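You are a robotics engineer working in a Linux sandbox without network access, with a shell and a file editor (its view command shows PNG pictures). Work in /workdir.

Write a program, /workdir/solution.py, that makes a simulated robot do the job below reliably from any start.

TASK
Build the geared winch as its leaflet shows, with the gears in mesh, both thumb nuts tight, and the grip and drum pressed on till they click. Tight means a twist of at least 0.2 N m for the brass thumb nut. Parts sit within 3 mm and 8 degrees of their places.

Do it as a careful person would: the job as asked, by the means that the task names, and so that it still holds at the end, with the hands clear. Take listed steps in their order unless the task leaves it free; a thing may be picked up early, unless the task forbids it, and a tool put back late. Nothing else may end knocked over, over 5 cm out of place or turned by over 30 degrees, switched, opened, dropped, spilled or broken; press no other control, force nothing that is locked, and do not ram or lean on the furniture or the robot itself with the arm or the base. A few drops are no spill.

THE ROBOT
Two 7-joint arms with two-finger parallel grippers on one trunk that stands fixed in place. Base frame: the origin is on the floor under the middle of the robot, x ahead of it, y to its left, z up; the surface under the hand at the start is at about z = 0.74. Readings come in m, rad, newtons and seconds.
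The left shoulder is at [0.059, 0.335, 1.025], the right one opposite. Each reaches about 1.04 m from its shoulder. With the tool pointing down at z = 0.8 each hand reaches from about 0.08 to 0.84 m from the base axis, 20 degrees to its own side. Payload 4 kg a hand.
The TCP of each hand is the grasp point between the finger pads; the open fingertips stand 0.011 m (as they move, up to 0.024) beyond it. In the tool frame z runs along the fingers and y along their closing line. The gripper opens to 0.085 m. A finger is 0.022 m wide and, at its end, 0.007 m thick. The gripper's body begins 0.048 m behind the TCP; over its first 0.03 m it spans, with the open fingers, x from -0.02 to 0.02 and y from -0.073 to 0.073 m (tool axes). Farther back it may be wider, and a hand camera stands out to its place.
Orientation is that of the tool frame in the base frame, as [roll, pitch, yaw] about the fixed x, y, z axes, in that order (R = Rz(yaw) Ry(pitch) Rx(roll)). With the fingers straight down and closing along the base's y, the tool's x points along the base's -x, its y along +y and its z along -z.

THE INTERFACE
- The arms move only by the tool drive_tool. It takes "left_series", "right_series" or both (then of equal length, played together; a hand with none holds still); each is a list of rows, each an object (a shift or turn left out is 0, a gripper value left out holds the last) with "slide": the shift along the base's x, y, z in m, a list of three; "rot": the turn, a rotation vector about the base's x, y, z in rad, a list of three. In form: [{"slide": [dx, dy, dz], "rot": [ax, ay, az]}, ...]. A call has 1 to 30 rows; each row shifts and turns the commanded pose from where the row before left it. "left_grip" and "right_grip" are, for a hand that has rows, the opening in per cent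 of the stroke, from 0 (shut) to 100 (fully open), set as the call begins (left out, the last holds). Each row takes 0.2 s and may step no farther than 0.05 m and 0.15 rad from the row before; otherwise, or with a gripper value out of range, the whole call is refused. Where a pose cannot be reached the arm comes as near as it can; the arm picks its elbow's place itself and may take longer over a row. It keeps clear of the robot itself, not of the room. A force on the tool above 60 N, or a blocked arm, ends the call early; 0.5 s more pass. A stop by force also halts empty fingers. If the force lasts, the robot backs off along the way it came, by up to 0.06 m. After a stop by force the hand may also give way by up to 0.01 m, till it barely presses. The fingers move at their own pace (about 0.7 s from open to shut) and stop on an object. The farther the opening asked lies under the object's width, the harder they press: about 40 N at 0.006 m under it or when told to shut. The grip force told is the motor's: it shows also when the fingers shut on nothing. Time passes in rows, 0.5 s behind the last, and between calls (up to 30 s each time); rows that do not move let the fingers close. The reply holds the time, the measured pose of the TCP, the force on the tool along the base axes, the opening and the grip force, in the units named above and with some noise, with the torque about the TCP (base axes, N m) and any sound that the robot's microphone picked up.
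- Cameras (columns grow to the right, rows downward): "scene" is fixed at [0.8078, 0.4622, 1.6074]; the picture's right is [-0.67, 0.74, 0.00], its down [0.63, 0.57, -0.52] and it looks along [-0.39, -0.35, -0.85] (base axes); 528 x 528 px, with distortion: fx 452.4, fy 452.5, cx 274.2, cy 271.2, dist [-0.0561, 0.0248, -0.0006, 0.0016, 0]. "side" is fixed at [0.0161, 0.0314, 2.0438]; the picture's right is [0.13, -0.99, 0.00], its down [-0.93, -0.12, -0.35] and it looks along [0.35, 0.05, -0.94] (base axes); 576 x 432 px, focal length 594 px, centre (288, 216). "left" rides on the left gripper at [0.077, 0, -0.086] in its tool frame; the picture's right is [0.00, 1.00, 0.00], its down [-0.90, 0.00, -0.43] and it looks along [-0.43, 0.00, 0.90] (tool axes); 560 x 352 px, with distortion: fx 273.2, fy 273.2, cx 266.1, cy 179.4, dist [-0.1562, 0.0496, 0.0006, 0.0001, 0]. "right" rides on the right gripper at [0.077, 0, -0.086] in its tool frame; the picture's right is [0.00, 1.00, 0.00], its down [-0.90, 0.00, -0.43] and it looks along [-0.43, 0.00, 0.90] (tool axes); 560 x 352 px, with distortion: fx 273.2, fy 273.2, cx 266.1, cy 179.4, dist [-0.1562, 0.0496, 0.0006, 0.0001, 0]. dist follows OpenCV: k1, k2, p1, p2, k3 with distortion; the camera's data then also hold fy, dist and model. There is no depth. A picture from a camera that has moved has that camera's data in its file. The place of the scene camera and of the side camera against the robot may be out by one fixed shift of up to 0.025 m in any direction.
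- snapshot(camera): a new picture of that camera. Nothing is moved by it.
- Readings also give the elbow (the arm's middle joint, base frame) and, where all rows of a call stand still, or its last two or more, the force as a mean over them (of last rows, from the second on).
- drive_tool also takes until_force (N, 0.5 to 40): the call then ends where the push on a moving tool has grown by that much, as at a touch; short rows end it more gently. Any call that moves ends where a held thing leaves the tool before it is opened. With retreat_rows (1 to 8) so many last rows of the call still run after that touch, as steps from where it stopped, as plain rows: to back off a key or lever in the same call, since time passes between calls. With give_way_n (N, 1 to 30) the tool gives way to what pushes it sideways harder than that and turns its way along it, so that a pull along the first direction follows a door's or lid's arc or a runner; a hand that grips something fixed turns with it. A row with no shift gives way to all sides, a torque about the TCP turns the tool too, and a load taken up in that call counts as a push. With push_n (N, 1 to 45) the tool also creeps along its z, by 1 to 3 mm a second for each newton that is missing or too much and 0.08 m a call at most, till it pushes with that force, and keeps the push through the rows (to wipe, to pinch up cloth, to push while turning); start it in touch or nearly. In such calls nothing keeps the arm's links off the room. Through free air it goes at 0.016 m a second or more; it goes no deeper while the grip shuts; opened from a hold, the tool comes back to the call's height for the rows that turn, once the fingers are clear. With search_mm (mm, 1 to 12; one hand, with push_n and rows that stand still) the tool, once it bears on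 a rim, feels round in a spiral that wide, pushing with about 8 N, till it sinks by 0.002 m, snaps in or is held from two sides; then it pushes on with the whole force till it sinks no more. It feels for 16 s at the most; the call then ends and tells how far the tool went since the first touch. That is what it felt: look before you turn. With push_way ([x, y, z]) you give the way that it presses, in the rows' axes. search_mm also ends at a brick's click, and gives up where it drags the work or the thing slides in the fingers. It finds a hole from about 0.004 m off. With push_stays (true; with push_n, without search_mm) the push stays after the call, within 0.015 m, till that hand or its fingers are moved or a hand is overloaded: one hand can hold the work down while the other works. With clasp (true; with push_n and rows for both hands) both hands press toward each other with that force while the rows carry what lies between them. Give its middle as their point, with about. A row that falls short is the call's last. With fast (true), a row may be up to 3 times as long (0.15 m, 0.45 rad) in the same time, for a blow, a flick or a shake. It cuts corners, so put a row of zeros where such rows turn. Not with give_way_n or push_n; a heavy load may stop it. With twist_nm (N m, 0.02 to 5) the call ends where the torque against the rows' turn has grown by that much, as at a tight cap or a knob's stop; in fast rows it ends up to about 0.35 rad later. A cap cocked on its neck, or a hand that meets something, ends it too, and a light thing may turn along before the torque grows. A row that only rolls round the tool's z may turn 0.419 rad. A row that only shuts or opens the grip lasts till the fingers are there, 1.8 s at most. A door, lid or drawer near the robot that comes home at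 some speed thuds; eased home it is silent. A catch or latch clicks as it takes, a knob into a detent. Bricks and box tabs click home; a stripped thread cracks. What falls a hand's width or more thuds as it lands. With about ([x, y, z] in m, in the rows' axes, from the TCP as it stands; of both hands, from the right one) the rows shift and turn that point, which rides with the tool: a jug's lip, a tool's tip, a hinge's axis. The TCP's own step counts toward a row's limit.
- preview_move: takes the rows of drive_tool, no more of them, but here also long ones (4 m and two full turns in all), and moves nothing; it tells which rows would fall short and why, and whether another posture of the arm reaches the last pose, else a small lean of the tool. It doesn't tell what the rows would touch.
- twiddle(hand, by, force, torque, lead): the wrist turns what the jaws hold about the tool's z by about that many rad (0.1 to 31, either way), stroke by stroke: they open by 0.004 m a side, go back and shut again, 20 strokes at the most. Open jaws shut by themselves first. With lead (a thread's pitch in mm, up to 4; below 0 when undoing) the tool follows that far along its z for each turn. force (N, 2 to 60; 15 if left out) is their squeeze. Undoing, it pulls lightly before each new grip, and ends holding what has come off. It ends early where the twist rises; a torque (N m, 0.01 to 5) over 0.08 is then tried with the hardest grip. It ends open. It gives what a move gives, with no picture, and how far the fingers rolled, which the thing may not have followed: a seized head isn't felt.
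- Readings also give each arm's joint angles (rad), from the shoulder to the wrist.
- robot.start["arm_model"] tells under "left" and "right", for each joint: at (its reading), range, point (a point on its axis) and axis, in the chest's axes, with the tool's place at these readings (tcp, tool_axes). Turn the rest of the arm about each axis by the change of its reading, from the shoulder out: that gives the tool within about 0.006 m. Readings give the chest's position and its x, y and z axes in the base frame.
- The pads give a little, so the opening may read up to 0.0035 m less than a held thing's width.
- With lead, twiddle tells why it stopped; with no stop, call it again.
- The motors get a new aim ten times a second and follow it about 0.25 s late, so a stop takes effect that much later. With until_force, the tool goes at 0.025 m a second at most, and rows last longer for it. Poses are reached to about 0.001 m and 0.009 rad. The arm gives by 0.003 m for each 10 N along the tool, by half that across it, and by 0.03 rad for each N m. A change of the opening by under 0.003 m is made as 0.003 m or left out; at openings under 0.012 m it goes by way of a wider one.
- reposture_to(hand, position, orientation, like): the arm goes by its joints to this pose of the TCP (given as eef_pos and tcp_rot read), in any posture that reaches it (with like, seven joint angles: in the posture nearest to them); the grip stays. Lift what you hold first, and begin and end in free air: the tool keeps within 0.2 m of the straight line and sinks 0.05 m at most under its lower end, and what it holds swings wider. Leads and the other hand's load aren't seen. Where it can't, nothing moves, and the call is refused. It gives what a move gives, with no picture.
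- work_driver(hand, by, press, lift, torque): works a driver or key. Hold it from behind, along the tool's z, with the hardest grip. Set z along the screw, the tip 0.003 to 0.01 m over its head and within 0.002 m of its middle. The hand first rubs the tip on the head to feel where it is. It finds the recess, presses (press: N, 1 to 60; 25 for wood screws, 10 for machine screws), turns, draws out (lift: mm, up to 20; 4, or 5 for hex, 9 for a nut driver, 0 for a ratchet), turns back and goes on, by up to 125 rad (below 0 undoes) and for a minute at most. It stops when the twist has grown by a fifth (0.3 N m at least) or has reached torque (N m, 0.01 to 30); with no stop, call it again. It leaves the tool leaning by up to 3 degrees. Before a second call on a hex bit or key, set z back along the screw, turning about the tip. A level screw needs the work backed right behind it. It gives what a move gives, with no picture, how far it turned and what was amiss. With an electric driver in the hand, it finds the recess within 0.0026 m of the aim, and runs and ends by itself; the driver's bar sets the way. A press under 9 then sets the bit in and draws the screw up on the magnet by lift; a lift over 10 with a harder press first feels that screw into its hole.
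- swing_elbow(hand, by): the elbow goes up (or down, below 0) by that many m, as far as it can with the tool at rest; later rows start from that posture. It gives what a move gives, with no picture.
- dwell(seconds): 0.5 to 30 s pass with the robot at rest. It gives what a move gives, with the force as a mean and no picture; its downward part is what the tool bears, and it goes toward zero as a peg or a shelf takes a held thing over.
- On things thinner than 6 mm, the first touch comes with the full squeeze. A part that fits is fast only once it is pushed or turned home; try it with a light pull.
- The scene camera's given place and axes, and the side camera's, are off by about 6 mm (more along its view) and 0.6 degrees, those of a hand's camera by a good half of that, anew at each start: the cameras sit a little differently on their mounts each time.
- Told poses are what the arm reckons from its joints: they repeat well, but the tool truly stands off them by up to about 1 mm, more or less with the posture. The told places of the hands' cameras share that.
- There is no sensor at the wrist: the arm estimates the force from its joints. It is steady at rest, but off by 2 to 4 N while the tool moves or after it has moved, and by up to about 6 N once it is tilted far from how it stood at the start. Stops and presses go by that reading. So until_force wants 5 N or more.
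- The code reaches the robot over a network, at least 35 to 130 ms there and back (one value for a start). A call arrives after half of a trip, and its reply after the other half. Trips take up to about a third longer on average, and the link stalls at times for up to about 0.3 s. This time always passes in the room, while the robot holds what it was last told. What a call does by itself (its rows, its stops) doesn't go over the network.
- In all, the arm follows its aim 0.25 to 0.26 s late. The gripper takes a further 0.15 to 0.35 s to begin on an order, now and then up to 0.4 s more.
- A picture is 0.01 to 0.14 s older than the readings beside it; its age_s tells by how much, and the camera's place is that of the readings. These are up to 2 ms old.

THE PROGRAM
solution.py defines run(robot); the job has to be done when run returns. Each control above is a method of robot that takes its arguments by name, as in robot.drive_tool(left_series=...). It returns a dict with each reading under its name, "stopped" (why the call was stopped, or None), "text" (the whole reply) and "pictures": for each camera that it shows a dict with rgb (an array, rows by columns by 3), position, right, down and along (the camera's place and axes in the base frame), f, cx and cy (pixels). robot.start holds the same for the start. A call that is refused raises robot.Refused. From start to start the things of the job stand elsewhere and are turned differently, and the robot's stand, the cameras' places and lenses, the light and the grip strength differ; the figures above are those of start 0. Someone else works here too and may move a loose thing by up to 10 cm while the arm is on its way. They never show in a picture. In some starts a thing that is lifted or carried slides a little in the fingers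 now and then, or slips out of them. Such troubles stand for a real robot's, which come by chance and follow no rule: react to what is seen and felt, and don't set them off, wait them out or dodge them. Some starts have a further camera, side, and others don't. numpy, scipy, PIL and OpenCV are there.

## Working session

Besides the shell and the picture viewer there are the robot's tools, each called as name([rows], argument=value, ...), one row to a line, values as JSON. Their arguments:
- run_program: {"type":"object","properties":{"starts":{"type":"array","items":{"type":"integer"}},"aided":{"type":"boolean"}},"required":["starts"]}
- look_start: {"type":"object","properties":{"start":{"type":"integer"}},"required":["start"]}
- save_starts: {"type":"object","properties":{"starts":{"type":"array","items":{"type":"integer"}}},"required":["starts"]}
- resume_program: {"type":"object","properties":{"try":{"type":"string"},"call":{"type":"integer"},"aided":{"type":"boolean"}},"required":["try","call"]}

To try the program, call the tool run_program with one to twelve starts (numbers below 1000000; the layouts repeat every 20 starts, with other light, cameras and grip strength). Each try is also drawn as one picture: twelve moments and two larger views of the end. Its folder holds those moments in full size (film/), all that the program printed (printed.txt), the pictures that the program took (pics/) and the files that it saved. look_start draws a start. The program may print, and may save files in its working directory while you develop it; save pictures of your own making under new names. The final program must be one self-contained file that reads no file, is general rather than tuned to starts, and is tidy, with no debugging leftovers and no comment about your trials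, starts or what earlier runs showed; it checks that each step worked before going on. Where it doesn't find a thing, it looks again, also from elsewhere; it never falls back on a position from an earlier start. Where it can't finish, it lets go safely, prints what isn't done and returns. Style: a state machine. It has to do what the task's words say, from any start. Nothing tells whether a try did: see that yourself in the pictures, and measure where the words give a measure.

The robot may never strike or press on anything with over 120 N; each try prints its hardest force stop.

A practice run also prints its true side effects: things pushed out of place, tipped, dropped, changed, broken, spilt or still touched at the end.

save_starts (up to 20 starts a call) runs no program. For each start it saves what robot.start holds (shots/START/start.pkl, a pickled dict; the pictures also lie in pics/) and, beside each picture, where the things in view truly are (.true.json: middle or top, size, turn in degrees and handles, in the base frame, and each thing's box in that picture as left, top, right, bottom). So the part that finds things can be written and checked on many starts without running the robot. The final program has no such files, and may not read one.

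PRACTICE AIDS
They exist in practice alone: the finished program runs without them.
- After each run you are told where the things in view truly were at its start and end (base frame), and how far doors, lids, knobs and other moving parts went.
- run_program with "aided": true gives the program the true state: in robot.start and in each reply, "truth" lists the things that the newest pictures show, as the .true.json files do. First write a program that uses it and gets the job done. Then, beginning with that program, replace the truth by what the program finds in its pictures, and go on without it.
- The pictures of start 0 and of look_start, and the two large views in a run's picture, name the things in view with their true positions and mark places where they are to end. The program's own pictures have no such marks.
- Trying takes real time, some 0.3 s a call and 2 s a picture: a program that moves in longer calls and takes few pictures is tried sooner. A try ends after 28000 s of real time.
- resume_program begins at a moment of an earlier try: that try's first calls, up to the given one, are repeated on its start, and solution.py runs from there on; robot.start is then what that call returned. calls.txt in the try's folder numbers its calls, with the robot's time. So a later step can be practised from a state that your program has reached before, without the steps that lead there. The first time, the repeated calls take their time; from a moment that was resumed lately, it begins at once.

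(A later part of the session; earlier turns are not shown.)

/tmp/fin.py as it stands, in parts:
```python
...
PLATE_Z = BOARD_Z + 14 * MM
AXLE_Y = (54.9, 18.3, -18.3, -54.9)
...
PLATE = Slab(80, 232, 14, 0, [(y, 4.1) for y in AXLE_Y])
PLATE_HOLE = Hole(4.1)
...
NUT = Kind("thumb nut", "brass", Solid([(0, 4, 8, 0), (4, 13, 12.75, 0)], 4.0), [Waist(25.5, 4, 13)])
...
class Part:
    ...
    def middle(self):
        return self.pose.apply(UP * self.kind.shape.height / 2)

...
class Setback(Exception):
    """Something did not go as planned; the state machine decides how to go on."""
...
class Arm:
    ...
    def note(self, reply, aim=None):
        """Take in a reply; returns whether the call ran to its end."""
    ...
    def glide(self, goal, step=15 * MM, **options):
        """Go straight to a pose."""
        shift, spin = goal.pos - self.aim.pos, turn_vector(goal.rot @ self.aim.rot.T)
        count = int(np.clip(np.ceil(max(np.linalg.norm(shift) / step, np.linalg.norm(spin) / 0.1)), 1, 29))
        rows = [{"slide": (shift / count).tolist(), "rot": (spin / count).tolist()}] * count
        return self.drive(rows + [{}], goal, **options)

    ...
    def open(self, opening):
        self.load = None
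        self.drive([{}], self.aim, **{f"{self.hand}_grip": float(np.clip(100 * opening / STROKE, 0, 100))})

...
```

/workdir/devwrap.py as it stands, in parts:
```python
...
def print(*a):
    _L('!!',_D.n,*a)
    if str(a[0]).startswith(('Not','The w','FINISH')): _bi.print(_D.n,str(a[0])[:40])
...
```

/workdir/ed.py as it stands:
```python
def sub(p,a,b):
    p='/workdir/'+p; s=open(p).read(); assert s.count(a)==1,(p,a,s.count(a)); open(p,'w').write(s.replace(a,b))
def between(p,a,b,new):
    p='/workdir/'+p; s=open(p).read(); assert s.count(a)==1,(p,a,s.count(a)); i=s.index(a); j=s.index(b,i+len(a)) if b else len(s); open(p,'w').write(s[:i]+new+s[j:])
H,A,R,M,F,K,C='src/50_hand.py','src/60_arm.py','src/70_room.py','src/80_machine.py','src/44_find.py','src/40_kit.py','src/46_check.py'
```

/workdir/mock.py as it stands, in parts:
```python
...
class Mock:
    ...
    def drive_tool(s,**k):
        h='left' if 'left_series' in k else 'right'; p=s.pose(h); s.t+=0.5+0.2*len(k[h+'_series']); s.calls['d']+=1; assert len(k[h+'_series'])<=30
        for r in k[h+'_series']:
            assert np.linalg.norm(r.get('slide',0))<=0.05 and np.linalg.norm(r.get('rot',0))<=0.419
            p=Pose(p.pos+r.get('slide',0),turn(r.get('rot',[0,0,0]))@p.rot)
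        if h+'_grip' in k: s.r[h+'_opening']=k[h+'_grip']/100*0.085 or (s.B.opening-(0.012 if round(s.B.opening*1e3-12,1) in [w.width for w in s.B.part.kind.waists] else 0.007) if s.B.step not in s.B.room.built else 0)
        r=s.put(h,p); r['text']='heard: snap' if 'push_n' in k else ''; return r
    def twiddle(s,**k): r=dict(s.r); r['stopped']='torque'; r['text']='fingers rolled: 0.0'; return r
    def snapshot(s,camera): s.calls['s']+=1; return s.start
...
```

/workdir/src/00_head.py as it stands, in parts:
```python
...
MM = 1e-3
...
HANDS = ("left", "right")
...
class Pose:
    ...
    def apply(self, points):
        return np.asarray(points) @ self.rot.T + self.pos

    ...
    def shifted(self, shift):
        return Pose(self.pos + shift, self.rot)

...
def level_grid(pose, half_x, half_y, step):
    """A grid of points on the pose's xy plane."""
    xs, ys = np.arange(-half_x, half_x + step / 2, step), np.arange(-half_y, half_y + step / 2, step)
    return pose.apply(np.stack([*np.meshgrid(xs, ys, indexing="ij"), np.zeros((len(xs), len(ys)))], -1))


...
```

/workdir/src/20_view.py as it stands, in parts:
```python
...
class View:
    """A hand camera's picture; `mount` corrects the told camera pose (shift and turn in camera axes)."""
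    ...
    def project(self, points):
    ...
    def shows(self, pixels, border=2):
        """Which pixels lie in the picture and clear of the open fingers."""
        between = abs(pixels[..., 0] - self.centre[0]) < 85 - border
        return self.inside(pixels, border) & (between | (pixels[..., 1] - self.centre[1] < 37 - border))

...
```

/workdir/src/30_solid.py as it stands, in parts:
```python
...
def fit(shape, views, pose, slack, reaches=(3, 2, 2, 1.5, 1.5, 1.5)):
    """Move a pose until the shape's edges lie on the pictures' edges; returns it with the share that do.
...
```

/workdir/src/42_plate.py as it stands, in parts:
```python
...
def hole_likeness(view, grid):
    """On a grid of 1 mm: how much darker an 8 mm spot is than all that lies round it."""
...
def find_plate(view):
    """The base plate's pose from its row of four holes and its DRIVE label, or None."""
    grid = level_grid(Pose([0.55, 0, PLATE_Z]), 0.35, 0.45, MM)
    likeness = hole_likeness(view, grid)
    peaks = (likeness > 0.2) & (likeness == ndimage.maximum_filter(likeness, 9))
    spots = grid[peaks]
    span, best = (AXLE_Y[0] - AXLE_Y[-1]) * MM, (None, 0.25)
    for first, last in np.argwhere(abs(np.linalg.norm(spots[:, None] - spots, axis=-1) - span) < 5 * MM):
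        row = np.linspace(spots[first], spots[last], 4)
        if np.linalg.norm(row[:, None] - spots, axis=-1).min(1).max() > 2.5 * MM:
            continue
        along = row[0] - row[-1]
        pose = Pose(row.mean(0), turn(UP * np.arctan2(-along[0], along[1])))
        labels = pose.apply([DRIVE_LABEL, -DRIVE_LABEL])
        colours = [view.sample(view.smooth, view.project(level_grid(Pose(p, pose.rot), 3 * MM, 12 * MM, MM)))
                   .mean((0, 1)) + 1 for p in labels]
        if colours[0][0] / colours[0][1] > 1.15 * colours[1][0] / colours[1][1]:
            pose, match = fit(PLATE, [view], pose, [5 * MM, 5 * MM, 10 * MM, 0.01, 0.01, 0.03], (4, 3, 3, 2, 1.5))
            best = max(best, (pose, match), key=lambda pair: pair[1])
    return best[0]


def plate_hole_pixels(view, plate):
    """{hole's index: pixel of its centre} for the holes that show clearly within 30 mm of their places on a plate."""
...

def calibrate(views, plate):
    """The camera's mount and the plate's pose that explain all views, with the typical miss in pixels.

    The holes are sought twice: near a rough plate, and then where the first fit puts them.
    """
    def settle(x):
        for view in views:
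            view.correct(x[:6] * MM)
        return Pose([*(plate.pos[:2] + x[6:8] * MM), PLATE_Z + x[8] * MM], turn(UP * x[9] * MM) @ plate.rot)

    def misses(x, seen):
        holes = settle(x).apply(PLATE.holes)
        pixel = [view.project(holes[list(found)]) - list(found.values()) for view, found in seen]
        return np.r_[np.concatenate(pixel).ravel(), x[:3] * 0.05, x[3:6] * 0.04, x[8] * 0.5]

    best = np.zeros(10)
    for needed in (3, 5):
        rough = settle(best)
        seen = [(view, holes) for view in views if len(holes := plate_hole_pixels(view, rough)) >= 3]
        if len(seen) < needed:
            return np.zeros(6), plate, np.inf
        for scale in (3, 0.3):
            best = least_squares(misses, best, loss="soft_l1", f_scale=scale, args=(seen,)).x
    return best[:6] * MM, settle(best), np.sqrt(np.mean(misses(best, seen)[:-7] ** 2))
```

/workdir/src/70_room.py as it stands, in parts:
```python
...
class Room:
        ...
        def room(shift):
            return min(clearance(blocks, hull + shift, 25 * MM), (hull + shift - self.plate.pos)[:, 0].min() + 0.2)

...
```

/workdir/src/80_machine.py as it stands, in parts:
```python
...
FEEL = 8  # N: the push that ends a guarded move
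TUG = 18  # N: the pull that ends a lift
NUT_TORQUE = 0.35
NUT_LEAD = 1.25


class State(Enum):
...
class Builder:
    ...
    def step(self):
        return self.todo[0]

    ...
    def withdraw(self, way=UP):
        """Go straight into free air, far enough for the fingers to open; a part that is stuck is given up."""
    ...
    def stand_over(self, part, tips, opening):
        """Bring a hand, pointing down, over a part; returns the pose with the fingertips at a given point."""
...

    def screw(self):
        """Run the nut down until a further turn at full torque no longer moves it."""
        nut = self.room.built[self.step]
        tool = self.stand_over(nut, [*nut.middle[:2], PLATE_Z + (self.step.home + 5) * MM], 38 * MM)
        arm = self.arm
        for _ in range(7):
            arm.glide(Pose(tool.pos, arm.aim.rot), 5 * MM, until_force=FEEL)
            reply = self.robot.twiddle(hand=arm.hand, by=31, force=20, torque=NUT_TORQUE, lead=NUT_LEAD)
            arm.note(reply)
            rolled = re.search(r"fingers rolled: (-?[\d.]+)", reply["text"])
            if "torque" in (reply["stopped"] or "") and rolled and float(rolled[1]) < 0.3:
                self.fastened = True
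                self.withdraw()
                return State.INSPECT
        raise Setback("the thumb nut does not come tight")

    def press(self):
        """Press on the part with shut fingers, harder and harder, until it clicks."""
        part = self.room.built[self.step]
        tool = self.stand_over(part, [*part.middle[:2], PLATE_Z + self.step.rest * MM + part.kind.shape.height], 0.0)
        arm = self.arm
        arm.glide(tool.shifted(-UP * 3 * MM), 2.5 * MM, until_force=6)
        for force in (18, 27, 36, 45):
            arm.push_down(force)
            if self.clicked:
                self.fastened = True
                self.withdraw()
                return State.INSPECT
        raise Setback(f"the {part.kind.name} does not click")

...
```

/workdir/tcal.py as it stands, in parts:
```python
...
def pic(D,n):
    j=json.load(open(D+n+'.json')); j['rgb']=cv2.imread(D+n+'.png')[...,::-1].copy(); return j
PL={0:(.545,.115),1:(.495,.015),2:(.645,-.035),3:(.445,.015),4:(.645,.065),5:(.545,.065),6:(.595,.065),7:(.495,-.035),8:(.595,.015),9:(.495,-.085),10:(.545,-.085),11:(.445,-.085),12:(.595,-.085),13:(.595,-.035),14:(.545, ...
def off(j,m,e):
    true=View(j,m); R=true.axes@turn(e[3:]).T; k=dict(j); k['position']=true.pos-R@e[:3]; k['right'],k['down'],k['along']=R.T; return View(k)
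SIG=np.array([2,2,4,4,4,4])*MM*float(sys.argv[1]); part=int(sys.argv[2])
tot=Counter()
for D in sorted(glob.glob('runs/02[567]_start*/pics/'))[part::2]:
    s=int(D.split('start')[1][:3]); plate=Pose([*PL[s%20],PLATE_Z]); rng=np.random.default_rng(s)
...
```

```bash
cd /workdir; cat > e1.py <<'E'
from ed import *
P='src/42_plate.py'
between(P,'def plate_hole_pixels(view, plate):','        if match > 0.5 and','''def plate_hole_pixels(view, plate):
    """{hole's index: pixel of its centre} for the holes that show clearly within 30 mm of their places on a plate."""
    grid = level_grid(plate, 35 * MM, 90 * MM, MM)
    likeness = hole_likeness(view, grid)
    nearby, columns = np.clip(ndimage.maximum_filter(likeness, 7), 0, 0.3), [55 + round(y) for y in AXLE_Y]
    votes = sum(nearby[5:-5, column + 5:column + 66] for column in columns) - 0.005 * abs(np.arange(-30, 31))
    row, shift = np.unravel_index(votes.argmax(), votes.shape)
    found = {}
    for index, column in enumerate(columns):
        window = np.s_[row:row + 11, column + shift:column + shift + 11]
        darkest = grid[window].reshape(-1, 3)[likeness[window].argmax()]
        pose, match = fit(PLATE_HOLE, [view], Pose(darkest), [3 * MM, 3 * MM, 10 * MM, 1e-6, 1e-6, 1e-6], (4, 3, 2, 2, 2))
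''')
E
PYTHONPATH=. python e1.py; (python tcal.py 2 0 > /tmp/c0 2>&1 & python tcal.py 2 1 > /tmp/c1 2>&1; wait); cat /tmp/c0 /tmp/c1
```

```text
218 right guess off [7. 2.] hd 0.2 miss inf err 7.6 [ -4.   1. -18.  -7.  -7.   3.]
220 right guess off [-1. -5.] hd -0.2 miss inf err 6.8 [  6.   4. -22.   3.   6.   1.]
Counter({'cal': 54, 'found': 47, 'n': 30, 'noplate': 2, 'fail': 2})
223 left guess off [ 7. -9.] hd 0.5 miss inf err 9.9 [  8.  -2. -14.  -8.  -6.   3.]
Counter({'cal': 60, 'found': 55, 'n': 30, 'fail': 1})
```

```bash
cd /workdir; cat > tcal2.py <<'E'
import sys; sys.argv=['',0,int(sys.argv[1])]
src=open('tcal.py').read(); exec(src[:src.index('tot=Counter()')])
old=dict(globals()); exec(open('src_bak7/42_plate.py').read(),old)
_fit=fit; MT=[]
def fit2(*a):
    r=_fit(*a); MT.append(r[1]); return r
import dv; dv.fit=fit2
out=[]
for D in sorted(glob.glob('runs/02[567]_start*/pics/'))[part::2]:
    s=int(D.split('start')[1][:3]); plate=Pose([*PL[s%20],PLATE_Z])
    names=sorted(f.split('/')[-1][:-4] for f in glob.glob(D+'*.png'))
    for h in HANDS:
        J=[pic(D,n) for n in [n for n in names if n.endswith(h) and not n.startswith('000')][:7]]
        if len(J)<7: continue
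        MT.clear(); m,p,miss=calibrate([View(j) for j in J],plate); mt=np.array(MT).reshape(2,7,4)
        m0,p0,miss0=old['calibrate']([View(j) for j in J],plate)
        out.append((np.median(mt[1]),s,h,((mt>.5).sum(2)>=3).sum(1),miss,miss0,np.linalg.norm(p.pos-p0.pos)*1e3,np.linalg.norm(m[:3]-m0[:3])*1e3,np.linalg.norm(m[3:]-m0[3:])*1e3))
for o in sorted(out)[:6]: print('%.2f %d %s %s miss %.2f old %.2f dplate %.2f dpos %.2f drot %.2f'%o)
A=np.array([o[4:] for o in out]); print(A.mean(0),A.max(0))
E
(python tcal2.py 0 > /tmp/c0 2>&1 & python tcal2.py 1 > /tmp/c1 2>&1; wait); cat /tmp/c0 /tmp/c1
```

```text
0.87 210 right [7 7] miss 0.17 old 0.20 dplate 0.05 dpos 0.10 drot 0.78
0.88 200 left [7 7] miss 0.14 old 0.30 dplate 0.32 dpos 1.28 drot 4.99
0.89 214 right [7 7] miss 0.15 old 0.23 dplate 0.17 dpos 0.49 drot 2.44
0.89 222 right [7 7] miss 0.21 old 0.29 dplate 0.20 dpos 0.59 drot 3.48
0.89 218 right [7 7] miss 0.12 old 0.11 dplate 0.04 dpos 0.13 drot 0.76
0.90 202 left [7 7] miss 0.14 old 0.20 dplate 0.09 dpos 0.32 drot 1.46
[0.156 0.169 0.067 0.194 0.855] [0.317 0.316 0.326 1.276 4.993]
0.84 223 left [7 7] miss 0.25 old 0.34 dplate 0.08 dpos 0.42 drot 2.11
0.84 215 right [7 7] miss 0.13 old 0.23 dplate 0.05 dpos 0.69 drot 3.86
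0.89 201 right [7 7] miss 0.13 old 0.26 dplate 1.44 dpos 0.34 drot 4.70
0.90 221 right [7 7] miss 0.11 old 0.11 dplate 0.01 dpos 0.04 drot 0.20
0.90 227 left [7 7] miss 0.14 old 0.14 dplate 0.02 dpos 0.12 drot 0.65
0.91 213 right [7 7] miss 0.13 old 0.20 dplate 0.12 dpos 0.49 drot 2.17
[0.168 0.18  0.074 0.117 0.69 ] [0.333 0.341 1.441 0.686 4.701]
```

```bash
cd /workdir; sed -i 's/\[3 \* MM, 3 \* MM, 10 \* MM, 1e-6, 1e-6, 1e-6\], (4, 3, 2, 2, 2))/slack, (4, 3, 2, 2, 2))/; s/^    found = {}$/    found, slack = {}, [3 * MM, 3 * MM, 20 * MM, 1e-6, 1e-6, 1e-6]/' src/42_plate.py; cat > tfp.py <<'E'
import sys; sys.argv=['',0,0]
src=open('tcal.py').read(); exec(src[:src.index('tot=Counter()')])
for D in sorted(glob.glob('runs/02[567]_start*/pics/')):
    s=int(D.split('start')[1][:3]); plate=Pose([*PL[s%20],PLATE_Z])
    for h in HANDS:
        v=View(pic(D,'000_'+h))
        if find_plate(v) is None:
            px=v.project(plate.apply(PLATE.holes)); grid=level_grid(plate,35*MM,90*MM,MM); lk=hole_likeness(v,grid)
            pk=[]
            for y in AXLE_Y:
                w=np.s_[15:56,90+round(y)-15:90+round(y)+16]; pk.append((grid[w].reshape(-1,3)[lk[w].argmax()],lk[w].max()))
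            print(s,h,'shown',v.shows(px).astype(int),'lk',np.array([k for _,k in pk]).round(2),'span %.0f'%(np.linalg.norm(pk[0][0]-pk[3][0])*1e3))
E
python tfp.py; (python tcal.py 2 0 > /tmp/c0 2>&1 & python tcal.py 2 1 > /tmp/c1 2>&1; wait); cat /tmp/c0 /tmp/c1
```

```text
202 right shown [0 0 0 0] lk [ 0.56  0.58  0.55 -0.01] span 127
204 left shown [0 0 0 0] lk [0.01 0.25 0.25 0.33] span 96
204 right shown [0 0 0 0] lk [0.38 0.37 0.01 0.38] span 109
219 right shown [0 0 1 1] lk [0.02 0.39 0.4  0.37] span 114
222 left shown [1 1 0 0] lk [0.35 0.41 0.   0.34] span 109
226 right shown [1 1 1 1] lk [0.53 0.55 0.56 0.56] span 116
218 right guess off [7. 2.] hd 0.2 miss inf err 7.6 [ -4.   1. -18.  -7.  -7.   3.]
220 right guess off [-1. -5.] hd -0.2 miss inf err 6.7 [  6.   4. -22.   3.   6.   1.]
Counter({'cal': 54, 'found': 47, 'n': 30, 'noplate': 2, 'fail': 2})
223 left guess off [ 7. -9.] hd 0.5 miss inf err 9.8 [  8.  -2. -14.  -8.  -6.   3.]
Counter({'cal': 60, 'found': 55, 'n': 30, 'fail': 1})
```

```bash
cd /workdir; sed -i 's/axis=-1) - span) < 5 \* MM)/axis=-1) - span) < 10 * MM)/' src/42_plate.py; cat > tc3.py <<'E'
import sys; sys.argv=['',0,0]
src=open('tcal.py').read(); exec(src[:src.index('tot=Counter()')])
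_fit=fit; MT=[]
def fit2(*a):
    r=_fit(*a); MT.append((r[1],r[0].pos[2]-a[2].pos[2])); return r
import dv; dv.fit=fit2
for s,h,e,g in [(218,'right',[-4,1,-18,-7,-7,3],(7,2)),(223,'left',[8,-2,-14,-8,-6,3],(7,-9))]:
    D=glob.glob('runs/02[567]_start%d/pics/'%s)[0]; plate=Pose([*PL[s%20],PLATE_Z])
    names=sorted(f.split('/')[-1][:-4] for f in glob.glob(D+'*.png'))
    J=[pic(D,n) for n in [n for n in names if n.endswith(h) and not n.startswith('000')][:7]]
    MT.clear(); m,p,miss=calibrate([View(j) for j in J],plate); print(np.array(MT)[28:,1].reshape(7,4)*1e3)
    MT.clear(); r=calibrate([off(j,m,np.array(e)*MM) for j in J],plate.shifted(np.r_[g,0]*MM)); print(s,r[2]); A=np.array(MT); print(np.c_[A[:,0].reshape(-1,4),A[:,1].reshape(-1,4)*1e3].round(2))
E
python tc3.py
```

```text
[[-4.387 -6.268 -7.272 -7.621]
 [-3.066 -3.436 -4.641 -3.994]
 [-2.173 -2.346 -4.028 -4.674]
 [-6.283 -8.028 -2.106 -2.871]
 [-3.737 -4.292 -2.139 -2.719]
 [-2.138 -3.074 -3.54  -4.476]
 [-0.451 -0.578 -1.276 -1.867]]
218 inf
[[  0.48   0.53   0.6    0.54  -2.89  -4.9   -7.44  -5.48]
 [  0.     0.46   0.46   0.41   0.56  -4.34  -5.43  -3.79]
 [  0.33   0.4    0.42   0.4    1.44  -0.32  -1.46  -2.2 ]
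 [  0.93   0.92   0.83   0.56 -22.82 -24.35 -14.62  -6.19]
 [  0.     0.89   0.45   0.4    0.17 -19.77  -3.12  -1.74]
 [  0.01   0.41   0.49   0.86  -0.65  -1.63  -4.72 -19.38]
 [  0.01   0.4    0.41   0.44   1.66  -0.09  -0.65  -2.32]]
[[ -5.555  -7.761  -4.092  -2.982]
 [ -6.623  -7.371  -4.477  -1.659]
 [ -6.488  -3.285  -0.939  -1.075]
 [ -4.91   -9.12  -11.186 -11.185]
 [ -3.936  -5.377  -7.198 -11.596]
 [ -8.05   -5.333  -2.08   -1.015]
 [  0.076  -1.115  -0.554  -0.386]]
223 inf
[[  0.44   0.52   0.46   0.44  -4.78  -5.8   -2.31  -3.15]
 [  0.46   0.45   0.46   0.45  -4.15  -5.37  -2.95  -0.9 ]
 [  0.45   0.46   0.35   0.43  -4.42  -2.33  -0.27  -0.67]
 [  0.48   0.54   0.91   0.83  -4.04  -8.99 -24.86 -23.04]
 [  0.43   0.5    0.9    0.88  -1.98  -4.67 -19.43 -24.75]
 [  0.85   0.42   0.41   0.49 -18.9   -2.58  -1.27  -0.88]
 [  0.51   0.49   0.48   0.5   -1.18  -0.63  -0.56  -0.5 ]]
```

```bash
cd /workdir; sed -i 's/slack, (4, 3, 2, 2, 2))/slack, (8, 6, 4, 3, 2, 2))/' src/42_plate.py; (python tcal.py 2 0 > /tmp/c0 2>&1 & python tcal.py 2 1 > /tmp/c1 2>&1; wait); cat /tmp/c0 /tmp/c1; (python tcal2.py 0 > /tmp/c0 2>&1 & python tcal2.py 1 > /tmp/c1 2>&1; wait); cat /tmp/c0 /tmp/c1
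```

```text
218 right guess off [7. 2.] hd 0.2 miss inf err 7.6 [ -4.   1. -18.  -7.  -7.   3.]
220 right guess off [-1. -5.] hd -0.2 miss inf err 6.8 [  6.   4. -22.   3.   6.   1.]
Counter({'cal': 54, 'found': 50, 'n': 30, 'noplate': 2, 'fail': 2})
223 left guess off [ 7. -9.] hd 0.5 miss inf err 9.8 [  8.  -2. -14.  -8.  -6.   3.]
Counter({'cal': 60, 'found': 58, 'n': 30, 'fail': 1})
0.88 210 right [7 7] miss 0.17 old 0.20 dplate 0.07 dpos 0.08 drot 0.67
0.88 200 left [7 7] miss 0.15 old 0.30 dplate 0.29 dpos 1.27 drot 4.82
0.89 222 right [7 7] miss 0.21 old 0.29 dplate 0.19 dpos 0.63 drot 3.64
0.90 218 right [7 7] miss 0.12 old 0.11 dplate 0.04 dpos 0.09 drot 0.68
0.90 214 right [7 7] miss 0.15 old 0.23 dplate 0.19 dpos 0.56 drot 2.82
0.90 202 left [7 7] miss 0.14 old 0.20 dplate 0.09 dpos 0.33 drot 1.57
[0.156 0.169 0.068 0.2   0.877] [0.316 0.316 0.315 1.269 4.82 ]
0.84 215 right [7 7] miss 0.13 old 0.23 dplate 0.05 dpos 0.72 drot 4.01
0.85 223 left [7 7] miss 0.24 old 0.34 dplate 0.08 dpos 0.45 drot 2.29
0.89 201 right [7 7] miss 0.13 old 0.26 dplate 1.42 dpos 0.32 drot 4.58
0.90 221 right [7 7] miss 0.11 old 0.11 dplate 0.02 dpos 0.04 drot 0.34
0.91 213 right [7 7] miss 0.13 old 0.20 dplate 0.14 dpos 0.49 drot 2.17
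0.91 227 left [7 7] miss 0.14 old 0.14 dplate 0.01 dpos 0.14 drot 0.77
[0.168 0.18  0.074 0.122 0.71 ] [0.332 0.341 1.417 0.719 4.576]
```

```bash
cd /workdir; sed -i 's/slack, (8, 6, 4, 3, 2, 2))/slack, (4, 3, 2, 2, 2))/; s/found, slack = {}, \[3 \* MM, 3 \* MM, 20 \* MM, /found, slack = {}, [20 * MM, 20 * MM, 20 * MM, /' src/42_plate.py; (python tcal.py 2 0 > /tmp/c0 2>&1 & python tcal.py 2 1 > /tmp/c1 2>&1; wait); cat /tmp/c0 /tmp/c1; (python tcal2.py 0 > /tmp/c0 2>&1 & python tcal2.py 1 > /tmp/c1 2>&1; wait); tail -n 3 /tmp/c0 /tmp/c1; (python tcal.py 3 0 > /tmp/c0 2>&1 & python tcal.py 3 1 > /tmp/c1 2>&1; wait); cat /tmp/c0 /tmp/c1
```

```text
Counter({'cal': 54, 'found': 50, 'n': 30, 'noplate': 2})
211 right guess off [3. 7.] hd -0.7 miss 7.41 err 10.5 [  4.   4. -19.  -1.   3.   2.]
Counter({'cal': 60, 'found': 58, 'n': 30, 'fail': 1})
==> /tmp/c0 <==
0.93 208 left [7 7] miss 0.14 old 0.15 dplate 0.07 dpos 0.31 drot 1.31
0.93 210 left [7 7] miss 0.16 old 0.20 dplate 0.01 dpos 0.31 drot 1.34
[0.156 0.169 0.061 0.187 0.834] [0.311 0.316 0.321 1.223 4.975]

==> /tmp/c1 <==
0.93 227 left [7 7] miss 0.14 old 0.14 dplate 0.03 dpos 0.11 drot 0.63
0.93 201 left [7 7] miss 0.17 old 0.16 dplate 0.02 dpos 0.03 drot 0.18
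[0.167 0.18  0.077 0.115 0.662] [0.332 0.341 1.404 0.701 4.516]
210 right guess off [-9.  8.] hd 1.5 miss 8.09 err 4.0 [  6.  -4. -22.  -9. -15. -23.]
218 right guess off [9. 3.] hd 0.3 miss 10.78 err 3.0 [ -6.   2. -27. -10. -11.   4.]
Counter({'cal': 54, 'found': 49, 'n': 30, 'noplate': 2, 'fail': 2})
201 left guess off [  8. -19.] hd -0.1 miss 0.16 err 36.5 [ 12.  -4. -25. -10.  21.   3.]
211 right guess off [ 4. 10.] hd -1.1 miss 11.73 err 20.3 [  5.   6. -28.  -2.   5.   3.]
Counter({'cal': 60, 'found': 57, 'n': 30, 'wrong': 1, 'fail': 1})
```

```bash
cd /workdir; cat > e1.py <<'E'
from ed import *
P='src/42_plate.py'
sub(P,'        if len(seen) < needed:\n','        if len(seen) < needed or all(len(holes) < 4 for _, holes in seen):\n')
E
PYTHONPATH=. python e1.py; sed -n '/^def plate_hole_pixels/,$p' src/42_plate.py; sed -n '408,424p' runs/027_start228/calls.txt | tr '\n' ';'
cat > solution.py <<'E'
import numpy as np, re
def run(robot):
    s=robot.start; h='left' if s['left_eef_pos'][2]<0.87 else 'right'; p0=np.array(s[h+'_eef_pos'])
    def nut():
        T=[t for t in robot.snapshot(camera=h)['truth'] if 'nut' in t['name'] and np.linalg.norm((t['centre']-p0)[:2])<.01]
        return [{k:v for k,v in t.items() if k in('turn','turned','turn_deg','yaw')} or t for t in T]
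    def show(tag,r): print(tag,np.round(r[h+'_wrist_torque'],2),'w%.1f ff%.0f'%(r[h+'_opening']*1e3,r[h+'_finger_force']),np.round(r[h+'_ft_force'],0),(r['stopped'] or '')[:60],re.findall(r'fingers rolled: \S+|strokes: \S+|heard.*',r['text']),nut())
    show('start',s)
    for tq in (.22,.28,.35,.35,.35,.5):
        d=p0-[0,0,0.001]-np.array(robot.dwell(seconds=.5)[h+'_eef_pos'])
        robot.drive_tool(**{h+'_series':[{'slide':d.tolist()},{}]})
        show('tw%.2f'%tq,robot.twiddle(hand=h,by=31,force=20,torque=tq,lead=1.25))
    r=robot.drive_tool(**{h+'_series':[{}]*5,h+'_grip':0}); show('shut',r)
    for k in range(8):
        r=robot.drive_tool(**{h+'_series':[{'rot':[0,0,-.02]}]*(1+k//2)+[{}]*3}); show('roll',r)
    robot.drive_tool(**{h+'_series':[{}],h+'_grip':60})
E
```

```text
def plate_hole_pixels(view, plate):
    """{hole's index: pixel of its centre} for the holes that show clearly within 30 mm of their places on a plate."""
    grid = level_grid(plate, 35 * MM, 90 * MM, MM)
    likeness = hole_likeness(view, grid)
    nearby, columns = np.clip(ndimage.maximum_filter(likeness, 7), 0, 0.3), [55 + round(y) for y in AXLE_Y]
    votes = sum(nearby[5:-5, column + 5:column + 66] for column in columns) - 0.005 * abs(np.arange(-30, 31))
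    row, shift = np.unravel_index(votes.argmax(), votes.shape)
    found, slack = {}, [20 * MM, 20 * MM, 20 * MM, 1e-6, 1e-6, 1e-6]
    for index, column in enumerate(columns):
        window = np.s_[row:row + 11, column + shift:column + shift + 11]
        darkest = grid[window].reshape(-1, 3)[likeness[window].argmax()]
        pose, match = fit(PLATE_HOLE, [view], Pose(darkest), slack, (4, 3, 2, 2, 2))
        if match > 0.5 and view.inside(view.project(pose.pos), 12):
            found[index] = view.project(pose.pos)
    return found


def calibrate(views, plate):
    """The camera's mount and the plate's pose that explain all views, with the typical miss in pixels.

    The holes are sought twice: near a rough plate, and then where the first fit puts them.
    """
    def settle(x):
        for view in views:
            view.correct(x[:6] * MM)
        return Pose([*(plate.pos[:2] + x[6:8] * MM), PLATE_Z + x[8] * MM], turn(UP * x[9] * MM) @ plate.rot)

    def misses(x, seen):
        holes = settle(x).apply(PLATE.holes)
        pixel = [view.project(holes[list(found)]) - list(found.values()) for view, found in seen]
        return np.r_[np.concatenate(pixel).ravel(), x[:3] * 0.05, x[3:6] * 0.04, x[8] * 0.5]

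    best = np.zeros(10)
    for needed in (3, 5):
        rough = settle(best)
        seen = [(view, holes) for view in views if len(holes := plate_hole_pixels(view, rough)) >= 3]
        if len(seen) < needed or all(len(holes) < 4 for _, holes in seen):
            return np.zeros(6), plate, np.inf
        for scale in (3, 0.3):
            best = least_squares(misses, best, loss="soft_l1", f_scale=scale, args=(seen,)).x
    return best[:6] * MM, settle(best), np.sqrt(np.mean(misses(best, seen)[:-7] ** 2))
408 1069.3 s drive_tool;409 1076.7 s reposture_to;410 1078.9 s drive_tool;411 1142.9 s twiddle;412 1144.0 s drive_tool;413 1203.7 s twiddle;414 1204.8 s drive_tool;415 1259.9 s twiddle;416 1260.9 s drive_tool;417 1274.7 s twiddle;418 1275.7 s drive_tool;419 1326.1 s twiddle;420 1327.2 s drive_tool;421 1341.4 s twiddle;422 1342.5 s drive_tool;423 1358.7 s twiddle;424 1360.1 s drive_tool;
```

resume_program(try="027_start228", call=415, aided=true)

```text
start 228: the program ran to its end; ended at 1449 s after 44 calls; force stops 0; side effects: none; picture: runs/028_start228/film.png
truly, at the start (base frame, m): steel axle middle [0.46, 0.281, 0.768], turned -90.0 degrees; steel axle middle [0.46, 0.247, 0.768], turned -90.0 degrees; steel axle middle [0.46, 0.213, 0.768], turned -90.0 degrees; steel axle middle [0.46, 0.179, 0.768], turned -90.0 degrees; short spacer middle [0.412, 0.251, 0.753], turned -54.0 degrees; tall spacer middle [0.387, 0.064, 0.749], turned -96.0 degrees; red drive pinion middle [0.689, -0.091, 0.774], turned 144.0 degrees; green double gear middle [0.708, -0.302, 0.757], turned -51.0 degrees; blue double gear middle [0.379, -0.136, 0.754], turned 118.0 degrees; yellow output gear middle [0.571, -0.264, 0.765], turned -95.0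 degrees; bridge pillar middle [0.704, 0.084, 0.763], turned 77.0 degrees; bridge pillar middle [0.676, 0.183, 0.763], turned 14.0 degrees; winch bridge middle [0.465, 0.015, 0.761], turned -90.0 degrees; brass thumb nut middle [0.576, 0.217, 0.755], turned -63.0 degrees; brass thumb nut middle [0.682, 0.409, 0.746], turned 6.0 degrees; red drive grip middle [0.498, -0.265, 0.757], turned -19.0 degrees
truly, at the end (base frame, m): short spacer middle [0.594, -0.003, 0.767], turned 5.0 degrees; tall spacer middle [0.594, -0.04, 0.772], turned -6.0 degrees; red drive pinion middle [0.595, 0.07, 0.788], turned 149.0 degrees; green double gear middle [0.594, 0.033, 0.771], turned 45.0 degrees; blue double gear middle [0.594, -0.004, 0.78], turned 23.0 degrees; yellow output gear middle [0.594, -0.04, 0.797], turned -86.0 degrees; bridge pillar middle [0.594, -0.085, 0.777], turned 76.0 degrees; bridge pillar middle [0.595, 0.115, 0.777], turned 14.0 degrees; winch bridge middle [0.593, 0.015, 0.795], turned -90.0 degrees; brass thumb nut middle [0.595, 0.115, 0.805], turned -155.0 degrees; brass thumb nut middle [0.682, 0.409, 0.746], turned 6.0 degrees; red drive grip middle [0.497, -0.265, 0.757], turned -20.0 degrees; yellow winding drum middle [0.381, -0.266, 0.756], turned 38.0 degrees; winch base middle [0.594, 0.015, 0.78], turned -90.0 degrees; winch parts board middle [0.549, 0.015, 0.751], turned -90.0 degrees; winch leaflet middle [0.875, 0.011, 0.873], turned -99.0 degrees
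start [-0.37  0.07  0.15] w38.1 ff0 [1. 2. 0.] the twist at the wrist rose to the torque asked for ['fingers rolled: 9.128', 'strokes: 5'] [{'yaw': -79.0}]
tw0.22 [-0.01  0.25  0.01] w37.6 ff0 [ 1.  0. -0.] the twist at the wrist rose to the torque asked for ['fingers rolled: 0.0', 'strokes: 2'] [{'yaw': -80.0}]
tw0.28 [0.07 0.1  0.01] w37.6 ff0 [ 1. -1.  1.] the twist at the wrist rose to the torque asked for ['fingers rolled: 0.0', 'strokes: 2'] [{'yaw': -80.0}]
tw0.35 [-0.03  0.03 -0.03] w38.1 ff0 [ 1.  0. -1.] the twist at the wrist rose to the torque asked for ['fingers rolled: 1.152', 'strokes: 4'] [{'yaw': -81.0}]
tw0.35 [-0.11  0.43  0.08] w38.1 ff0 [1. 0. 0.] the twist at the wrist rose to the torque asked for ['fingers rolled: 0.017', 'strokes: 2'] [{'yaw': -81.0}]
tw0.35 [-0.34  0.3   0.11] w38.1 ff0 [ 2.  3. -1.] the twist at the wrist rose to the torque asked for ['fingers rolled: 0.017', 'strokes: 2'] [{'yaw': -81.0}]
tw0.50 [0.   0.33 0.01] w38.1 ff0 [ 3.  1. -0.] the twist at the wrist rose to the torque asked for ['fingers rolled: 9.32', 'strokes: 7'] [{'yaw': -140.0}]
shut [0.04 0.35 0.08] w25.3 ff30 [ 2.  0. -0.]  [] [{'yaw': -140.0}]
roll [-0.03  0.31  0.11] w25.3 ff30 [ 2.  0. -0.]  [] [{'yaw': -141.0}]
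roll [-0.05  0.22  0.2 ] w25.3 ff30 [1. 0. 0.]  [] [{'yaw': -142.0}]
roll [0.09 0.04 0.34] w25.3 ff30 [-0. -1. -1.]  [] [{'yaw': -144.0}]
roll [-0.11  0.18  0.42] w25.5 ff30 [2. 0. 1.]  [] [{'yaw': -144.0}]
roll [-0.08  0.    0.21] w25.5 ff30 [ 1. -0. -0.]  [] [{'yaw': -144.0}]
roll [-0.2   0.    0.09] w26.0 ff29 [-0.  1.  0.]  [] [{'yaw': -146.0}]
roll [0.03 0.16 0.07] w26.0 ff30 [1. 0. 0.]  [] [{'yaw': -150.0}]
roll [-0.3   0.07  0.18] w26.0 ff30 [ 0.  0. -1.]  [] [{'yaw': -155.0}]
```

```bash
cd /workdir; cat > solution.py <<'E'
import numpy as np, re
def run(robot):
    s=robot.start; h='left' if s['left_eef_pos'][2]<0.87 else 'right'; p0=np.array(s[h+'_eef_pos'])
    def nut():
        T=[t for t in robot.snapshot(camera=h)['truth'] if 'nut' in t['name'] and np.linalg.norm((t['centre']-p0)[:2])<.01]
        return T[0]['yaw'] if T else 999
    tot=[0]
    def show(r):
        z=[robot.dwell(seconds=.5)[h+'_wrist_torque'][2] for _ in range(3)]+[r[h+'_wrist_torque'][2]]
        return '%.0f:%.2f~%.2f w%.1f n%.0f%s'%(np.degrees(tot[0]),np.mean(z),np.std(z),r[h+'_opening']*1e3,nut(),''.join(re.findall(r'heard.*',r['text'])))
    def rolls(steps):
        out=[]
        for a in steps:
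            tot[0]+=a; out.append(show(robot.drive_tool(**{h+'_series':[{'rot':[0,0,a]}]+[{}]*3})))
        print(' | '.join(out))
    robot.drive_tool(**{h+'_series':[{'slide':[0,0,-.001]},{}]})
    print('free'); rolls([.03,.03,.03,-.03,-.03,-.03])
    print('shut',show(robot.drive_tool(**{h+'_series':[{}]*5,h+'_grip':0})))
    print('undo'); rolls([.02]*10+[.05]*4+[.1]*4+[.3]*2)
    print('redo'); rolls([-.3]*2+[-.1]*3+[-.05]*6+[-.03]*10)
    robot.drive_tool(**{h+'_series':[{}],h+'_grip':60})
E
```

```text
(no output)
```

resume_program(try="027_start228", call=415, aided=true)

```text
start 228: the program ran to its end; ended at 1502 s after 242 calls; force stops 0; side effects: none; picture: runs/029_start228/film.png
truly, at the start (base frame, m): steel axle middle [0.46, 0.281, 0.768], turned -90.0 degrees; steel axle middle [0.46, 0.247, 0.768], turned -90.0 degrees; steel axle middle [0.46, 0.213, 0.768], turned -90.0 degrees; steel axle middle [0.46, 0.179, 0.768], turned -90.0 degrees; short spacer middle [0.412, 0.251, 0.753], turned -54.0 degrees; tall spacer middle [0.387, 0.064, 0.749], turned -96.0 degrees; red drive pinion middle [0.689, -0.091, 0.774], turned 144.0 degrees; green double gear middle [0.708, -0.302, 0.757], turned -51.0 degrees; blue double gear middle [0.379, -0.136, 0.754], turned 118.0 degrees; yellow output gear middle [0.571, -0.264, 0.765], turned -95.0 degrees; bridge pillar middle [0.704, 0.084, 0.763], turned 77.0 degrees; bridge pillar middle [0.676, 0.183, 0.763], turned 14.0 degrees; winch bridge middle [0.465, 0.015, 0.761], turned -90.0 degrees; brass thumb nut middle [0.576, 0.217, 0.755], turned -63.0 degrees; brass thumb nut middle [0.682, 0.409, 0.746], turned 6.0 degrees; red drive grip middle [0.498, -0.265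, 0.757], turned -19.0 degrees
truly, at the end (base frame, m): red drive pinion middle [0.594, 0.071, 0.788], turned 149.0 degrees; green double gear middle [0.594, 0.034, 0.771], turned 45.0 degrees; blue double gear middle [0.594, -0.003, 0.78], turned 23.0 degrees; yellow output gear middle [0.594, -0.04, 0.797], turned -85.0 degrees; bridge pillar middle [0.595, 0.115, 0.777], turned 14.0 degrees; winch bridge middle [0.594, 0.015, 0.795], turned -90.0 degrees; brass thumb nut middle [0.595, 0.116, 0.805], turned -80.0 degrees; brass thumb nut middle [0.682, 0.409, 0.746], turned 6.0 degrees; red drive grip middle [0.497, -0.265, 0.757], turned -20.0 degrees; yellow winding drum middle [0.381, -0.266, 0.756], turned 38.0 degrees; winch base middle [0.594, 0.016, 0.78], turned -90.0 degrees; winch parts board middle [0.549, 0.015, 0.751], turned -90.0 degrees; winch leaflet middle [0.875, 0.011, 0.873], turned -99.0 degrees
free
2:0.05~0.01 w38.1 n-79 | 3:0.17~0.01 w38.1 n-79 | 5:-0.08~0.01 w38.1 n-79 | 3:-0.12~0.01 w38.1 n-79 | 2:-0.09~0.01 w38.1 n-79 | 0:0.15~0.01 w38.1 n-79
shut 0:0.18~0.03 w24.9 n-79
undo
1:0.03~0.05 w24.9 n-78 | 2:-0.06~0.07 w24.9 n-78 | 3:-0.16~0.09 w24.9 n-77 | 5:-0.05~0.07 w24.9 n-77 | 6:-0.02~0.07 w24.9 n-76 | 7:-0.03~0.08 w24.9 n-76 | 8:-0.11~0.12 w24.9 n-75 | 9:-0.22~0.03 w24.9 n-74 | 10:-0.20~0.06 w24.9 n-73 | 11:-0.15~0.06 w24.9 n-71 | 14:-0.10~0.04 w24.9 n-68 | 17:-0.12~0.03 w24.9 n-66 | 20:-0.04~0.03 w24.9 n-63 | 23:0.02~0.04 w24.9 n-60 | 29:0.03~0.01 w24.9 n-54 | 34:-0.13~0.01 w24.9 n-48 | 40:-0.01~0.01 w24.9 n-43 | 46:-0.05~0.00 w24.9 n-37 | 63:0.03~0.02 w24.9 n-19 | 80:-0.00~0.02 w24.9 n-2
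redo
63:-0.07~0.01 w24.9 n-19 | 46:-0.08~0.00 w24.9 n-36 | 40:-0.02~0.01 w24.9 n-41 | 34:0.11~0.01 w24.9 n-47 | 29:0.15~0.00 w24.9 n-53 | 26:-0.03~0.02 w24.9 n-56 | 23:0.05~0.01 w24.9 n-58 | 20:0.20~0.01 w24.9 n-61 | 17:0.17~0.03 w24.9 n-64 | 14:0.04~0.03 w24.9 n-66 | 11:0.17~0.03 w24.9 n-69 | 10:0.28~0.06 w24.9 n-70 | 8:0.35~0.07 w24.9 n-72 | 6:0.21~0.05 w24.9 n-73 | 5:0.23~0.06 w24.9 n-74 | 3:0.25~0.07 w24.9 n-75 | 1:0.21~0.05 w24.9 n-77 | -1:0.30~0.09 w25.3 n-78 | -2:0.47~0.08 w25.3 n-79 | -4:0.41~0.05 w25.3 n-79 | -6:0.23~0.07 w25.3 n-80
```

```bash
cd /workdir
cat > solution.py <<'E'
import numpy as np, re
def run(robot):
    s=robot.start; h='left' if s['left_eef_pos'][2]<0.87 else 'right'; p0=np.array(s[h+'_eef_pos'])
    last=[-79.]
    def nut():
        T=[t for t in robot.snapshot(camera=h)['truth'] if 'nut' in t['name'] and np.linalg.norm((t['centre']-p0)[:2])<.01]
        last[0]+=(T[0]['yaw']-last[0]+180)%360-180; return last[0]
    heard=[]
    def sweep(step,n,out):
        for k in range(n):
            r=robot.drive_tool(**{h+'_series':[{'rot':[0,0,step]}]}); heard.extend(re.findall('heard.*',r['text']))
            out.append((nut(),r[h+'_wrist_torque'][2],r[h+'_opening']))
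    def table(tag,out,w):
        A=np.array(out); b=np.floor(A[:,0]/w)*w
        print(tag,' '.join('%d:%.2f(%d)'%(x,A[b==x,1].mean(),(b==x).sum()) for x in np.unique(b)))
    robot.drive_tool(**{h+'_series':[{'slide':[0,0,-.001]},{}]})
    robot.drive_tool(**{h+'_series':[{}]*5,h+'_grip':0})
    U,R=[],[]
    for k in range(4): sweep(.04,20,U); sweep(-.04,21,R)
    table('undo',U,6); table('redo',R,6); print(nut(),heard)
    for tq in (.42,.42,.5,.5,.6):
        r=robot.drive_tool(**{h+'_series':[{}]*4,h+'_grip':45})
        robot.drive_tool(**{h+'_series':[{'slide':(p0-[0,0,.002]-r[h+'_eef_pos']).tolist()},{}]})
        r=robot.twiddle(hand=h,by=12,force=20,torque=tq,lead=1.25); print(tq,nut(),(r['stopped'] or '')[-25:],re.findall(r'fingers rolled: \S+|heard.*',r['text']))
    r=robot.drive_tool(**{h+'_series':[{}]*5,h+'_grip':0}); print('j7',r[h+'_joint angles'][6])
    U,R=[],[]
    sweep(.05,50,U); sweep(-.05,50,R); table('undo',U,15); table('redo',R,15); print(nut(),heard)
    robot.drive_tool(**{h+'_series':[{}],h+'_grip':60})
E
```

```text
(no output)
```

resume_program(try="027_start228", call=415, aided=true)

```text
start 228: the program ran to its end; ended at 1820 s after 554 calls; force stops 0; side effects: none; picture: runs/030_start228/film.png
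truly, at the start (base frame, m): steel axle middle [0.46, 0.281, 0.768], turned -90.0 degrees; steel axle middle [0.46, 0.247, 0.768], turned -90.0 degrees; steel axle middle [0.46, 0.213, 0.768], turned -90.0 degrees; steel axle middle [0.46, 0.179, 0.768], turned -90.0 degrees; short spacer middle [0.412, 0.251, 0.753], turned -54.0 degrees; tall spacer middle [0.387, 0.064, 0.749], turned -96.0 degrees; red drive pinion middle [0.689, -0.091, 0.774], turned 144.0 degrees; green double gear middle [0.708, -0.302, 0.757], turned -51.0 degrees; blue double gear middle [0.379, -0.136, 0.754], turned 118.0 degrees; yellow output gear middle [0.571, -0.264, 0.765], turned -95.0 degrees; bridge pillar middle [0.704, 0.084, 0.763], turned 77.0 degrees; bridge pillar middle [0.676, 0.183, 0.763], turned 14.0 degrees; winch bridge middle [0.465, 0.015, 0.761], turned -90.0 degrees; brass thumb nut middle [0.576, 0.217, 0.755], turned -63.0 degrees; brass thumb nut middle [0.682, 0.409, 0.746], turned 6.0 degrees; red drive grip middle [0.498, -0.265, 0.757], turned -19.0 degrees
truly, at the end (base frame, m): red drive pinion middle [0.595, 0.07, 0.788], turned 149.0 degrees; green double gear middle [0.594, 0.034, 0.771], turned 45.0 degrees; blue double gear middle [0.594, -0.003, 0.78], turned 23.0 degrees; yellow output gear middle [0.594, -0.039, 0.797], turned -85.0 degrees; bridge pillar middle [0.595, 0.115, 0.777], turned 14.0 degrees; winch bridge middle [0.594, 0.015, 0.795], turned -90.0 degrees; brass thumb nut middle [0.595, 0.116, 0.805], turned 144.0 degrees; brass thumb nut middle [0.682, 0.409, 0.746], turned 6.0 degrees; red drive grip middle [0.497, -0.265, 0.757], turned -20.0 degrees; yellow winding drum middle [0.381, -0.266, 0.756], turned 38.0 degrees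; winch base middle [0.594, 0.016, 0.78], turned -90.0 degrees; winch parts board middle [0.549, 0.015, 0.751], turned -90.0 degrees; winch leaflet middle [0.875, 0.011, 0.873], turned -99.0 degrees
undo -84:-0.07(3) -78:-0.18(20) -72:-0.13(11) -66:-0.13(11) -60:0.00(9) -54:0.01(12) -48:0.06(8) -42:0.04(6)
redo -84:0.32(5) -78:0.33(17) -72:0.23(16) -66:0.09(12) -60:0.10(12) -54:0.05(11) -48:-0.03(8) -42:-0.00(3)
-79.0 []
0.42 -86.0 e to the torque asked for ['fingers rolled: 1.012']
0.42 -135.0  ['fingers rolled: 10.315']
0.5 -171.0 s slip, at about 0.44 N m ['fingers rolled: 5.917']
0.5 -216.0  ['fingers rolled: 12.008']
0.6 -219.0  ['fingers rolled: 12.008']
j7 0.901
undo -225:-0.23(50)
redo -225:0.21(50)
-216.0 []
```

```bash
cd /workdir
cat > e1.py <<'E'
from ed import *
sub(M,'''NUT_TORQUE = 0.35
NUT_LEAD = 1.25
''','''NUT_LEAD = 1.25  # mm
NUT_TORQUES = [0.35] * 9 + [0.28] * 4  # N m, run by run; a weak grip may slip short of the higher one
NUT_STALLS = 4  # the twist is only estimated, so a nut has to stall this often
''')
between(M,'    def screw(self):','    def press(self):','''    def screw(self):
        """Run the nut down until it stalls the wrist again and again."""
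        nut = self.room.built[self.step]
        tool = self.stand_over(nut, [*nut.middle[:2], PLATE_Z + (self.step.home + 5) * MM], 38 * MM)
        arm, stalls = self.arm, 0
        for torque in NUT_TORQUES:
            arm.glide(Pose(tool.pos, arm.aim.rot), 5 * MM, until_force=FEEL)
            arm.note(self.robot.twiddle(hand=arm.hand, by=31, force=20, torque=torque, lead=NUT_LEAD))
            stalls += "torque" in (arm.reply["stopped"] or "")
            if stalls == NUT_STALLS:
                self.fastened = True
                self.withdraw()
                return State.INSPECT
        raise Setback("the thumb nut does not come tight")

''')
E
PYTHONPATH=. python e1.py; diff -r src_bak7 src | grep -c '^[<>]'; grep -h -o 'twidd.*' runs/0[12]*/log.txt | sed 's/.*w[0-9.]* //; s/fingers rolled.*//' | sort | uniq -c; grep -n twiddle -B2 runs/027_start229/calls.txt | head -8; grep -n 'twiddle' -A6 mock.py | head -20
cat > solution.py <<'E'
import numpy as np, re
def run(robot):
    s=robot.start; h='left' if s['left_eef_pos'][2]<0.87 else 'right'; p0=np.array(s[h+'_eef_pos'])
    last=[0.]; heard=[]
    def nut():
        T=[t for t in robot.snapshot(camera=h)['truth'] if 'nut' in t['name'] and np.linalg.norm((t['centre']-p0)[:2])<.01]
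        if T: last[0]+=(T[0]['yaw']-last[0]+180)%360-180
        return last[0]
    def sweep(step,n,out):
        for k in range(n):
            r=robot.drive_tool(**{h+'_series':[{'rot':[0,0,step]}]}); heard.extend(re.findall('heard.*',r['text']))
            out.append((nut(),r[h+'_wrist_torque'][2]))
    def table(tag,out,w):
        A=np.array(out); b=np.floor(A[:,0]/w)*w
        print(tag,' '.join('%d:%.2f(%d)'%(x+w/2,A[b==x,1].mean(),(b==x).sum()) for x in np.unique(b)))
    r=s; n=0
    for k in range(9):
        robot.drive_tool(**{h+'_series':[{'slide':(p0-r[h+'_eef_pos']).tolist()},{}]})
        r=robot.twiddle(hand=h,by=31,force=20,torque=.35,lead=1.25); n+='torque' in (r['stopped'] or '')
        print(n,nut(),re.findall(r'fingers rolled: \S+|heard.*',r['text']))
        if n==4: break
    robot.drive_tool(**{h+'_series':[{'slide':(p0-r[h+'_eef_pos']).tolist()},{}]})
    r=robot.drive_tool(**{h+'_series':[{}]*5,h+'_grip':0}); print('grip',r[h+'_finger_force'])
    U,R=[],[]
    for k in range(3): sweep(.04,28,U); sweep(-.04,28,R)
    table('undo',U,6); table('redo',R,6); print(nut(),heard)
    robot.drive_tool(**{h+'_series':[{}],h+'_grip':60})
E
```

```text
73
    126  
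      4  head pan, tilt: [-0.175, 1.147] 
    147 the twist at the wrist rose to the torque asked for 
      5 the twist at the wrist rose to the torque asked for head pan, tilt: [-0.175, 1.147] 
412-412 1043.3 s reposture_to
413-413 1045.5 s drive_tool
414:414 1120.4 s twiddle
415-415 1121.4 s drive_tool
416:416 1180.8 s twiddle
417-417 1181.8 s drive_tool
418:418 1245.0 s twiddle
419-419 1246.0 s drive_tool
25:    def twiddle(s,**k): r=dict(s.r); r['stopped']='torque'; r['text']='fingers rolled: 0.0'; return r
26-    def snapshot(s,camera): s.calls['s']+=1; return s.start
27-def true_parts(n,P):
28-    out=[]
29-    for t in TT[n]:
30-        k=KN.get(t['name'])
31-        if k and k is not AXLE:
```

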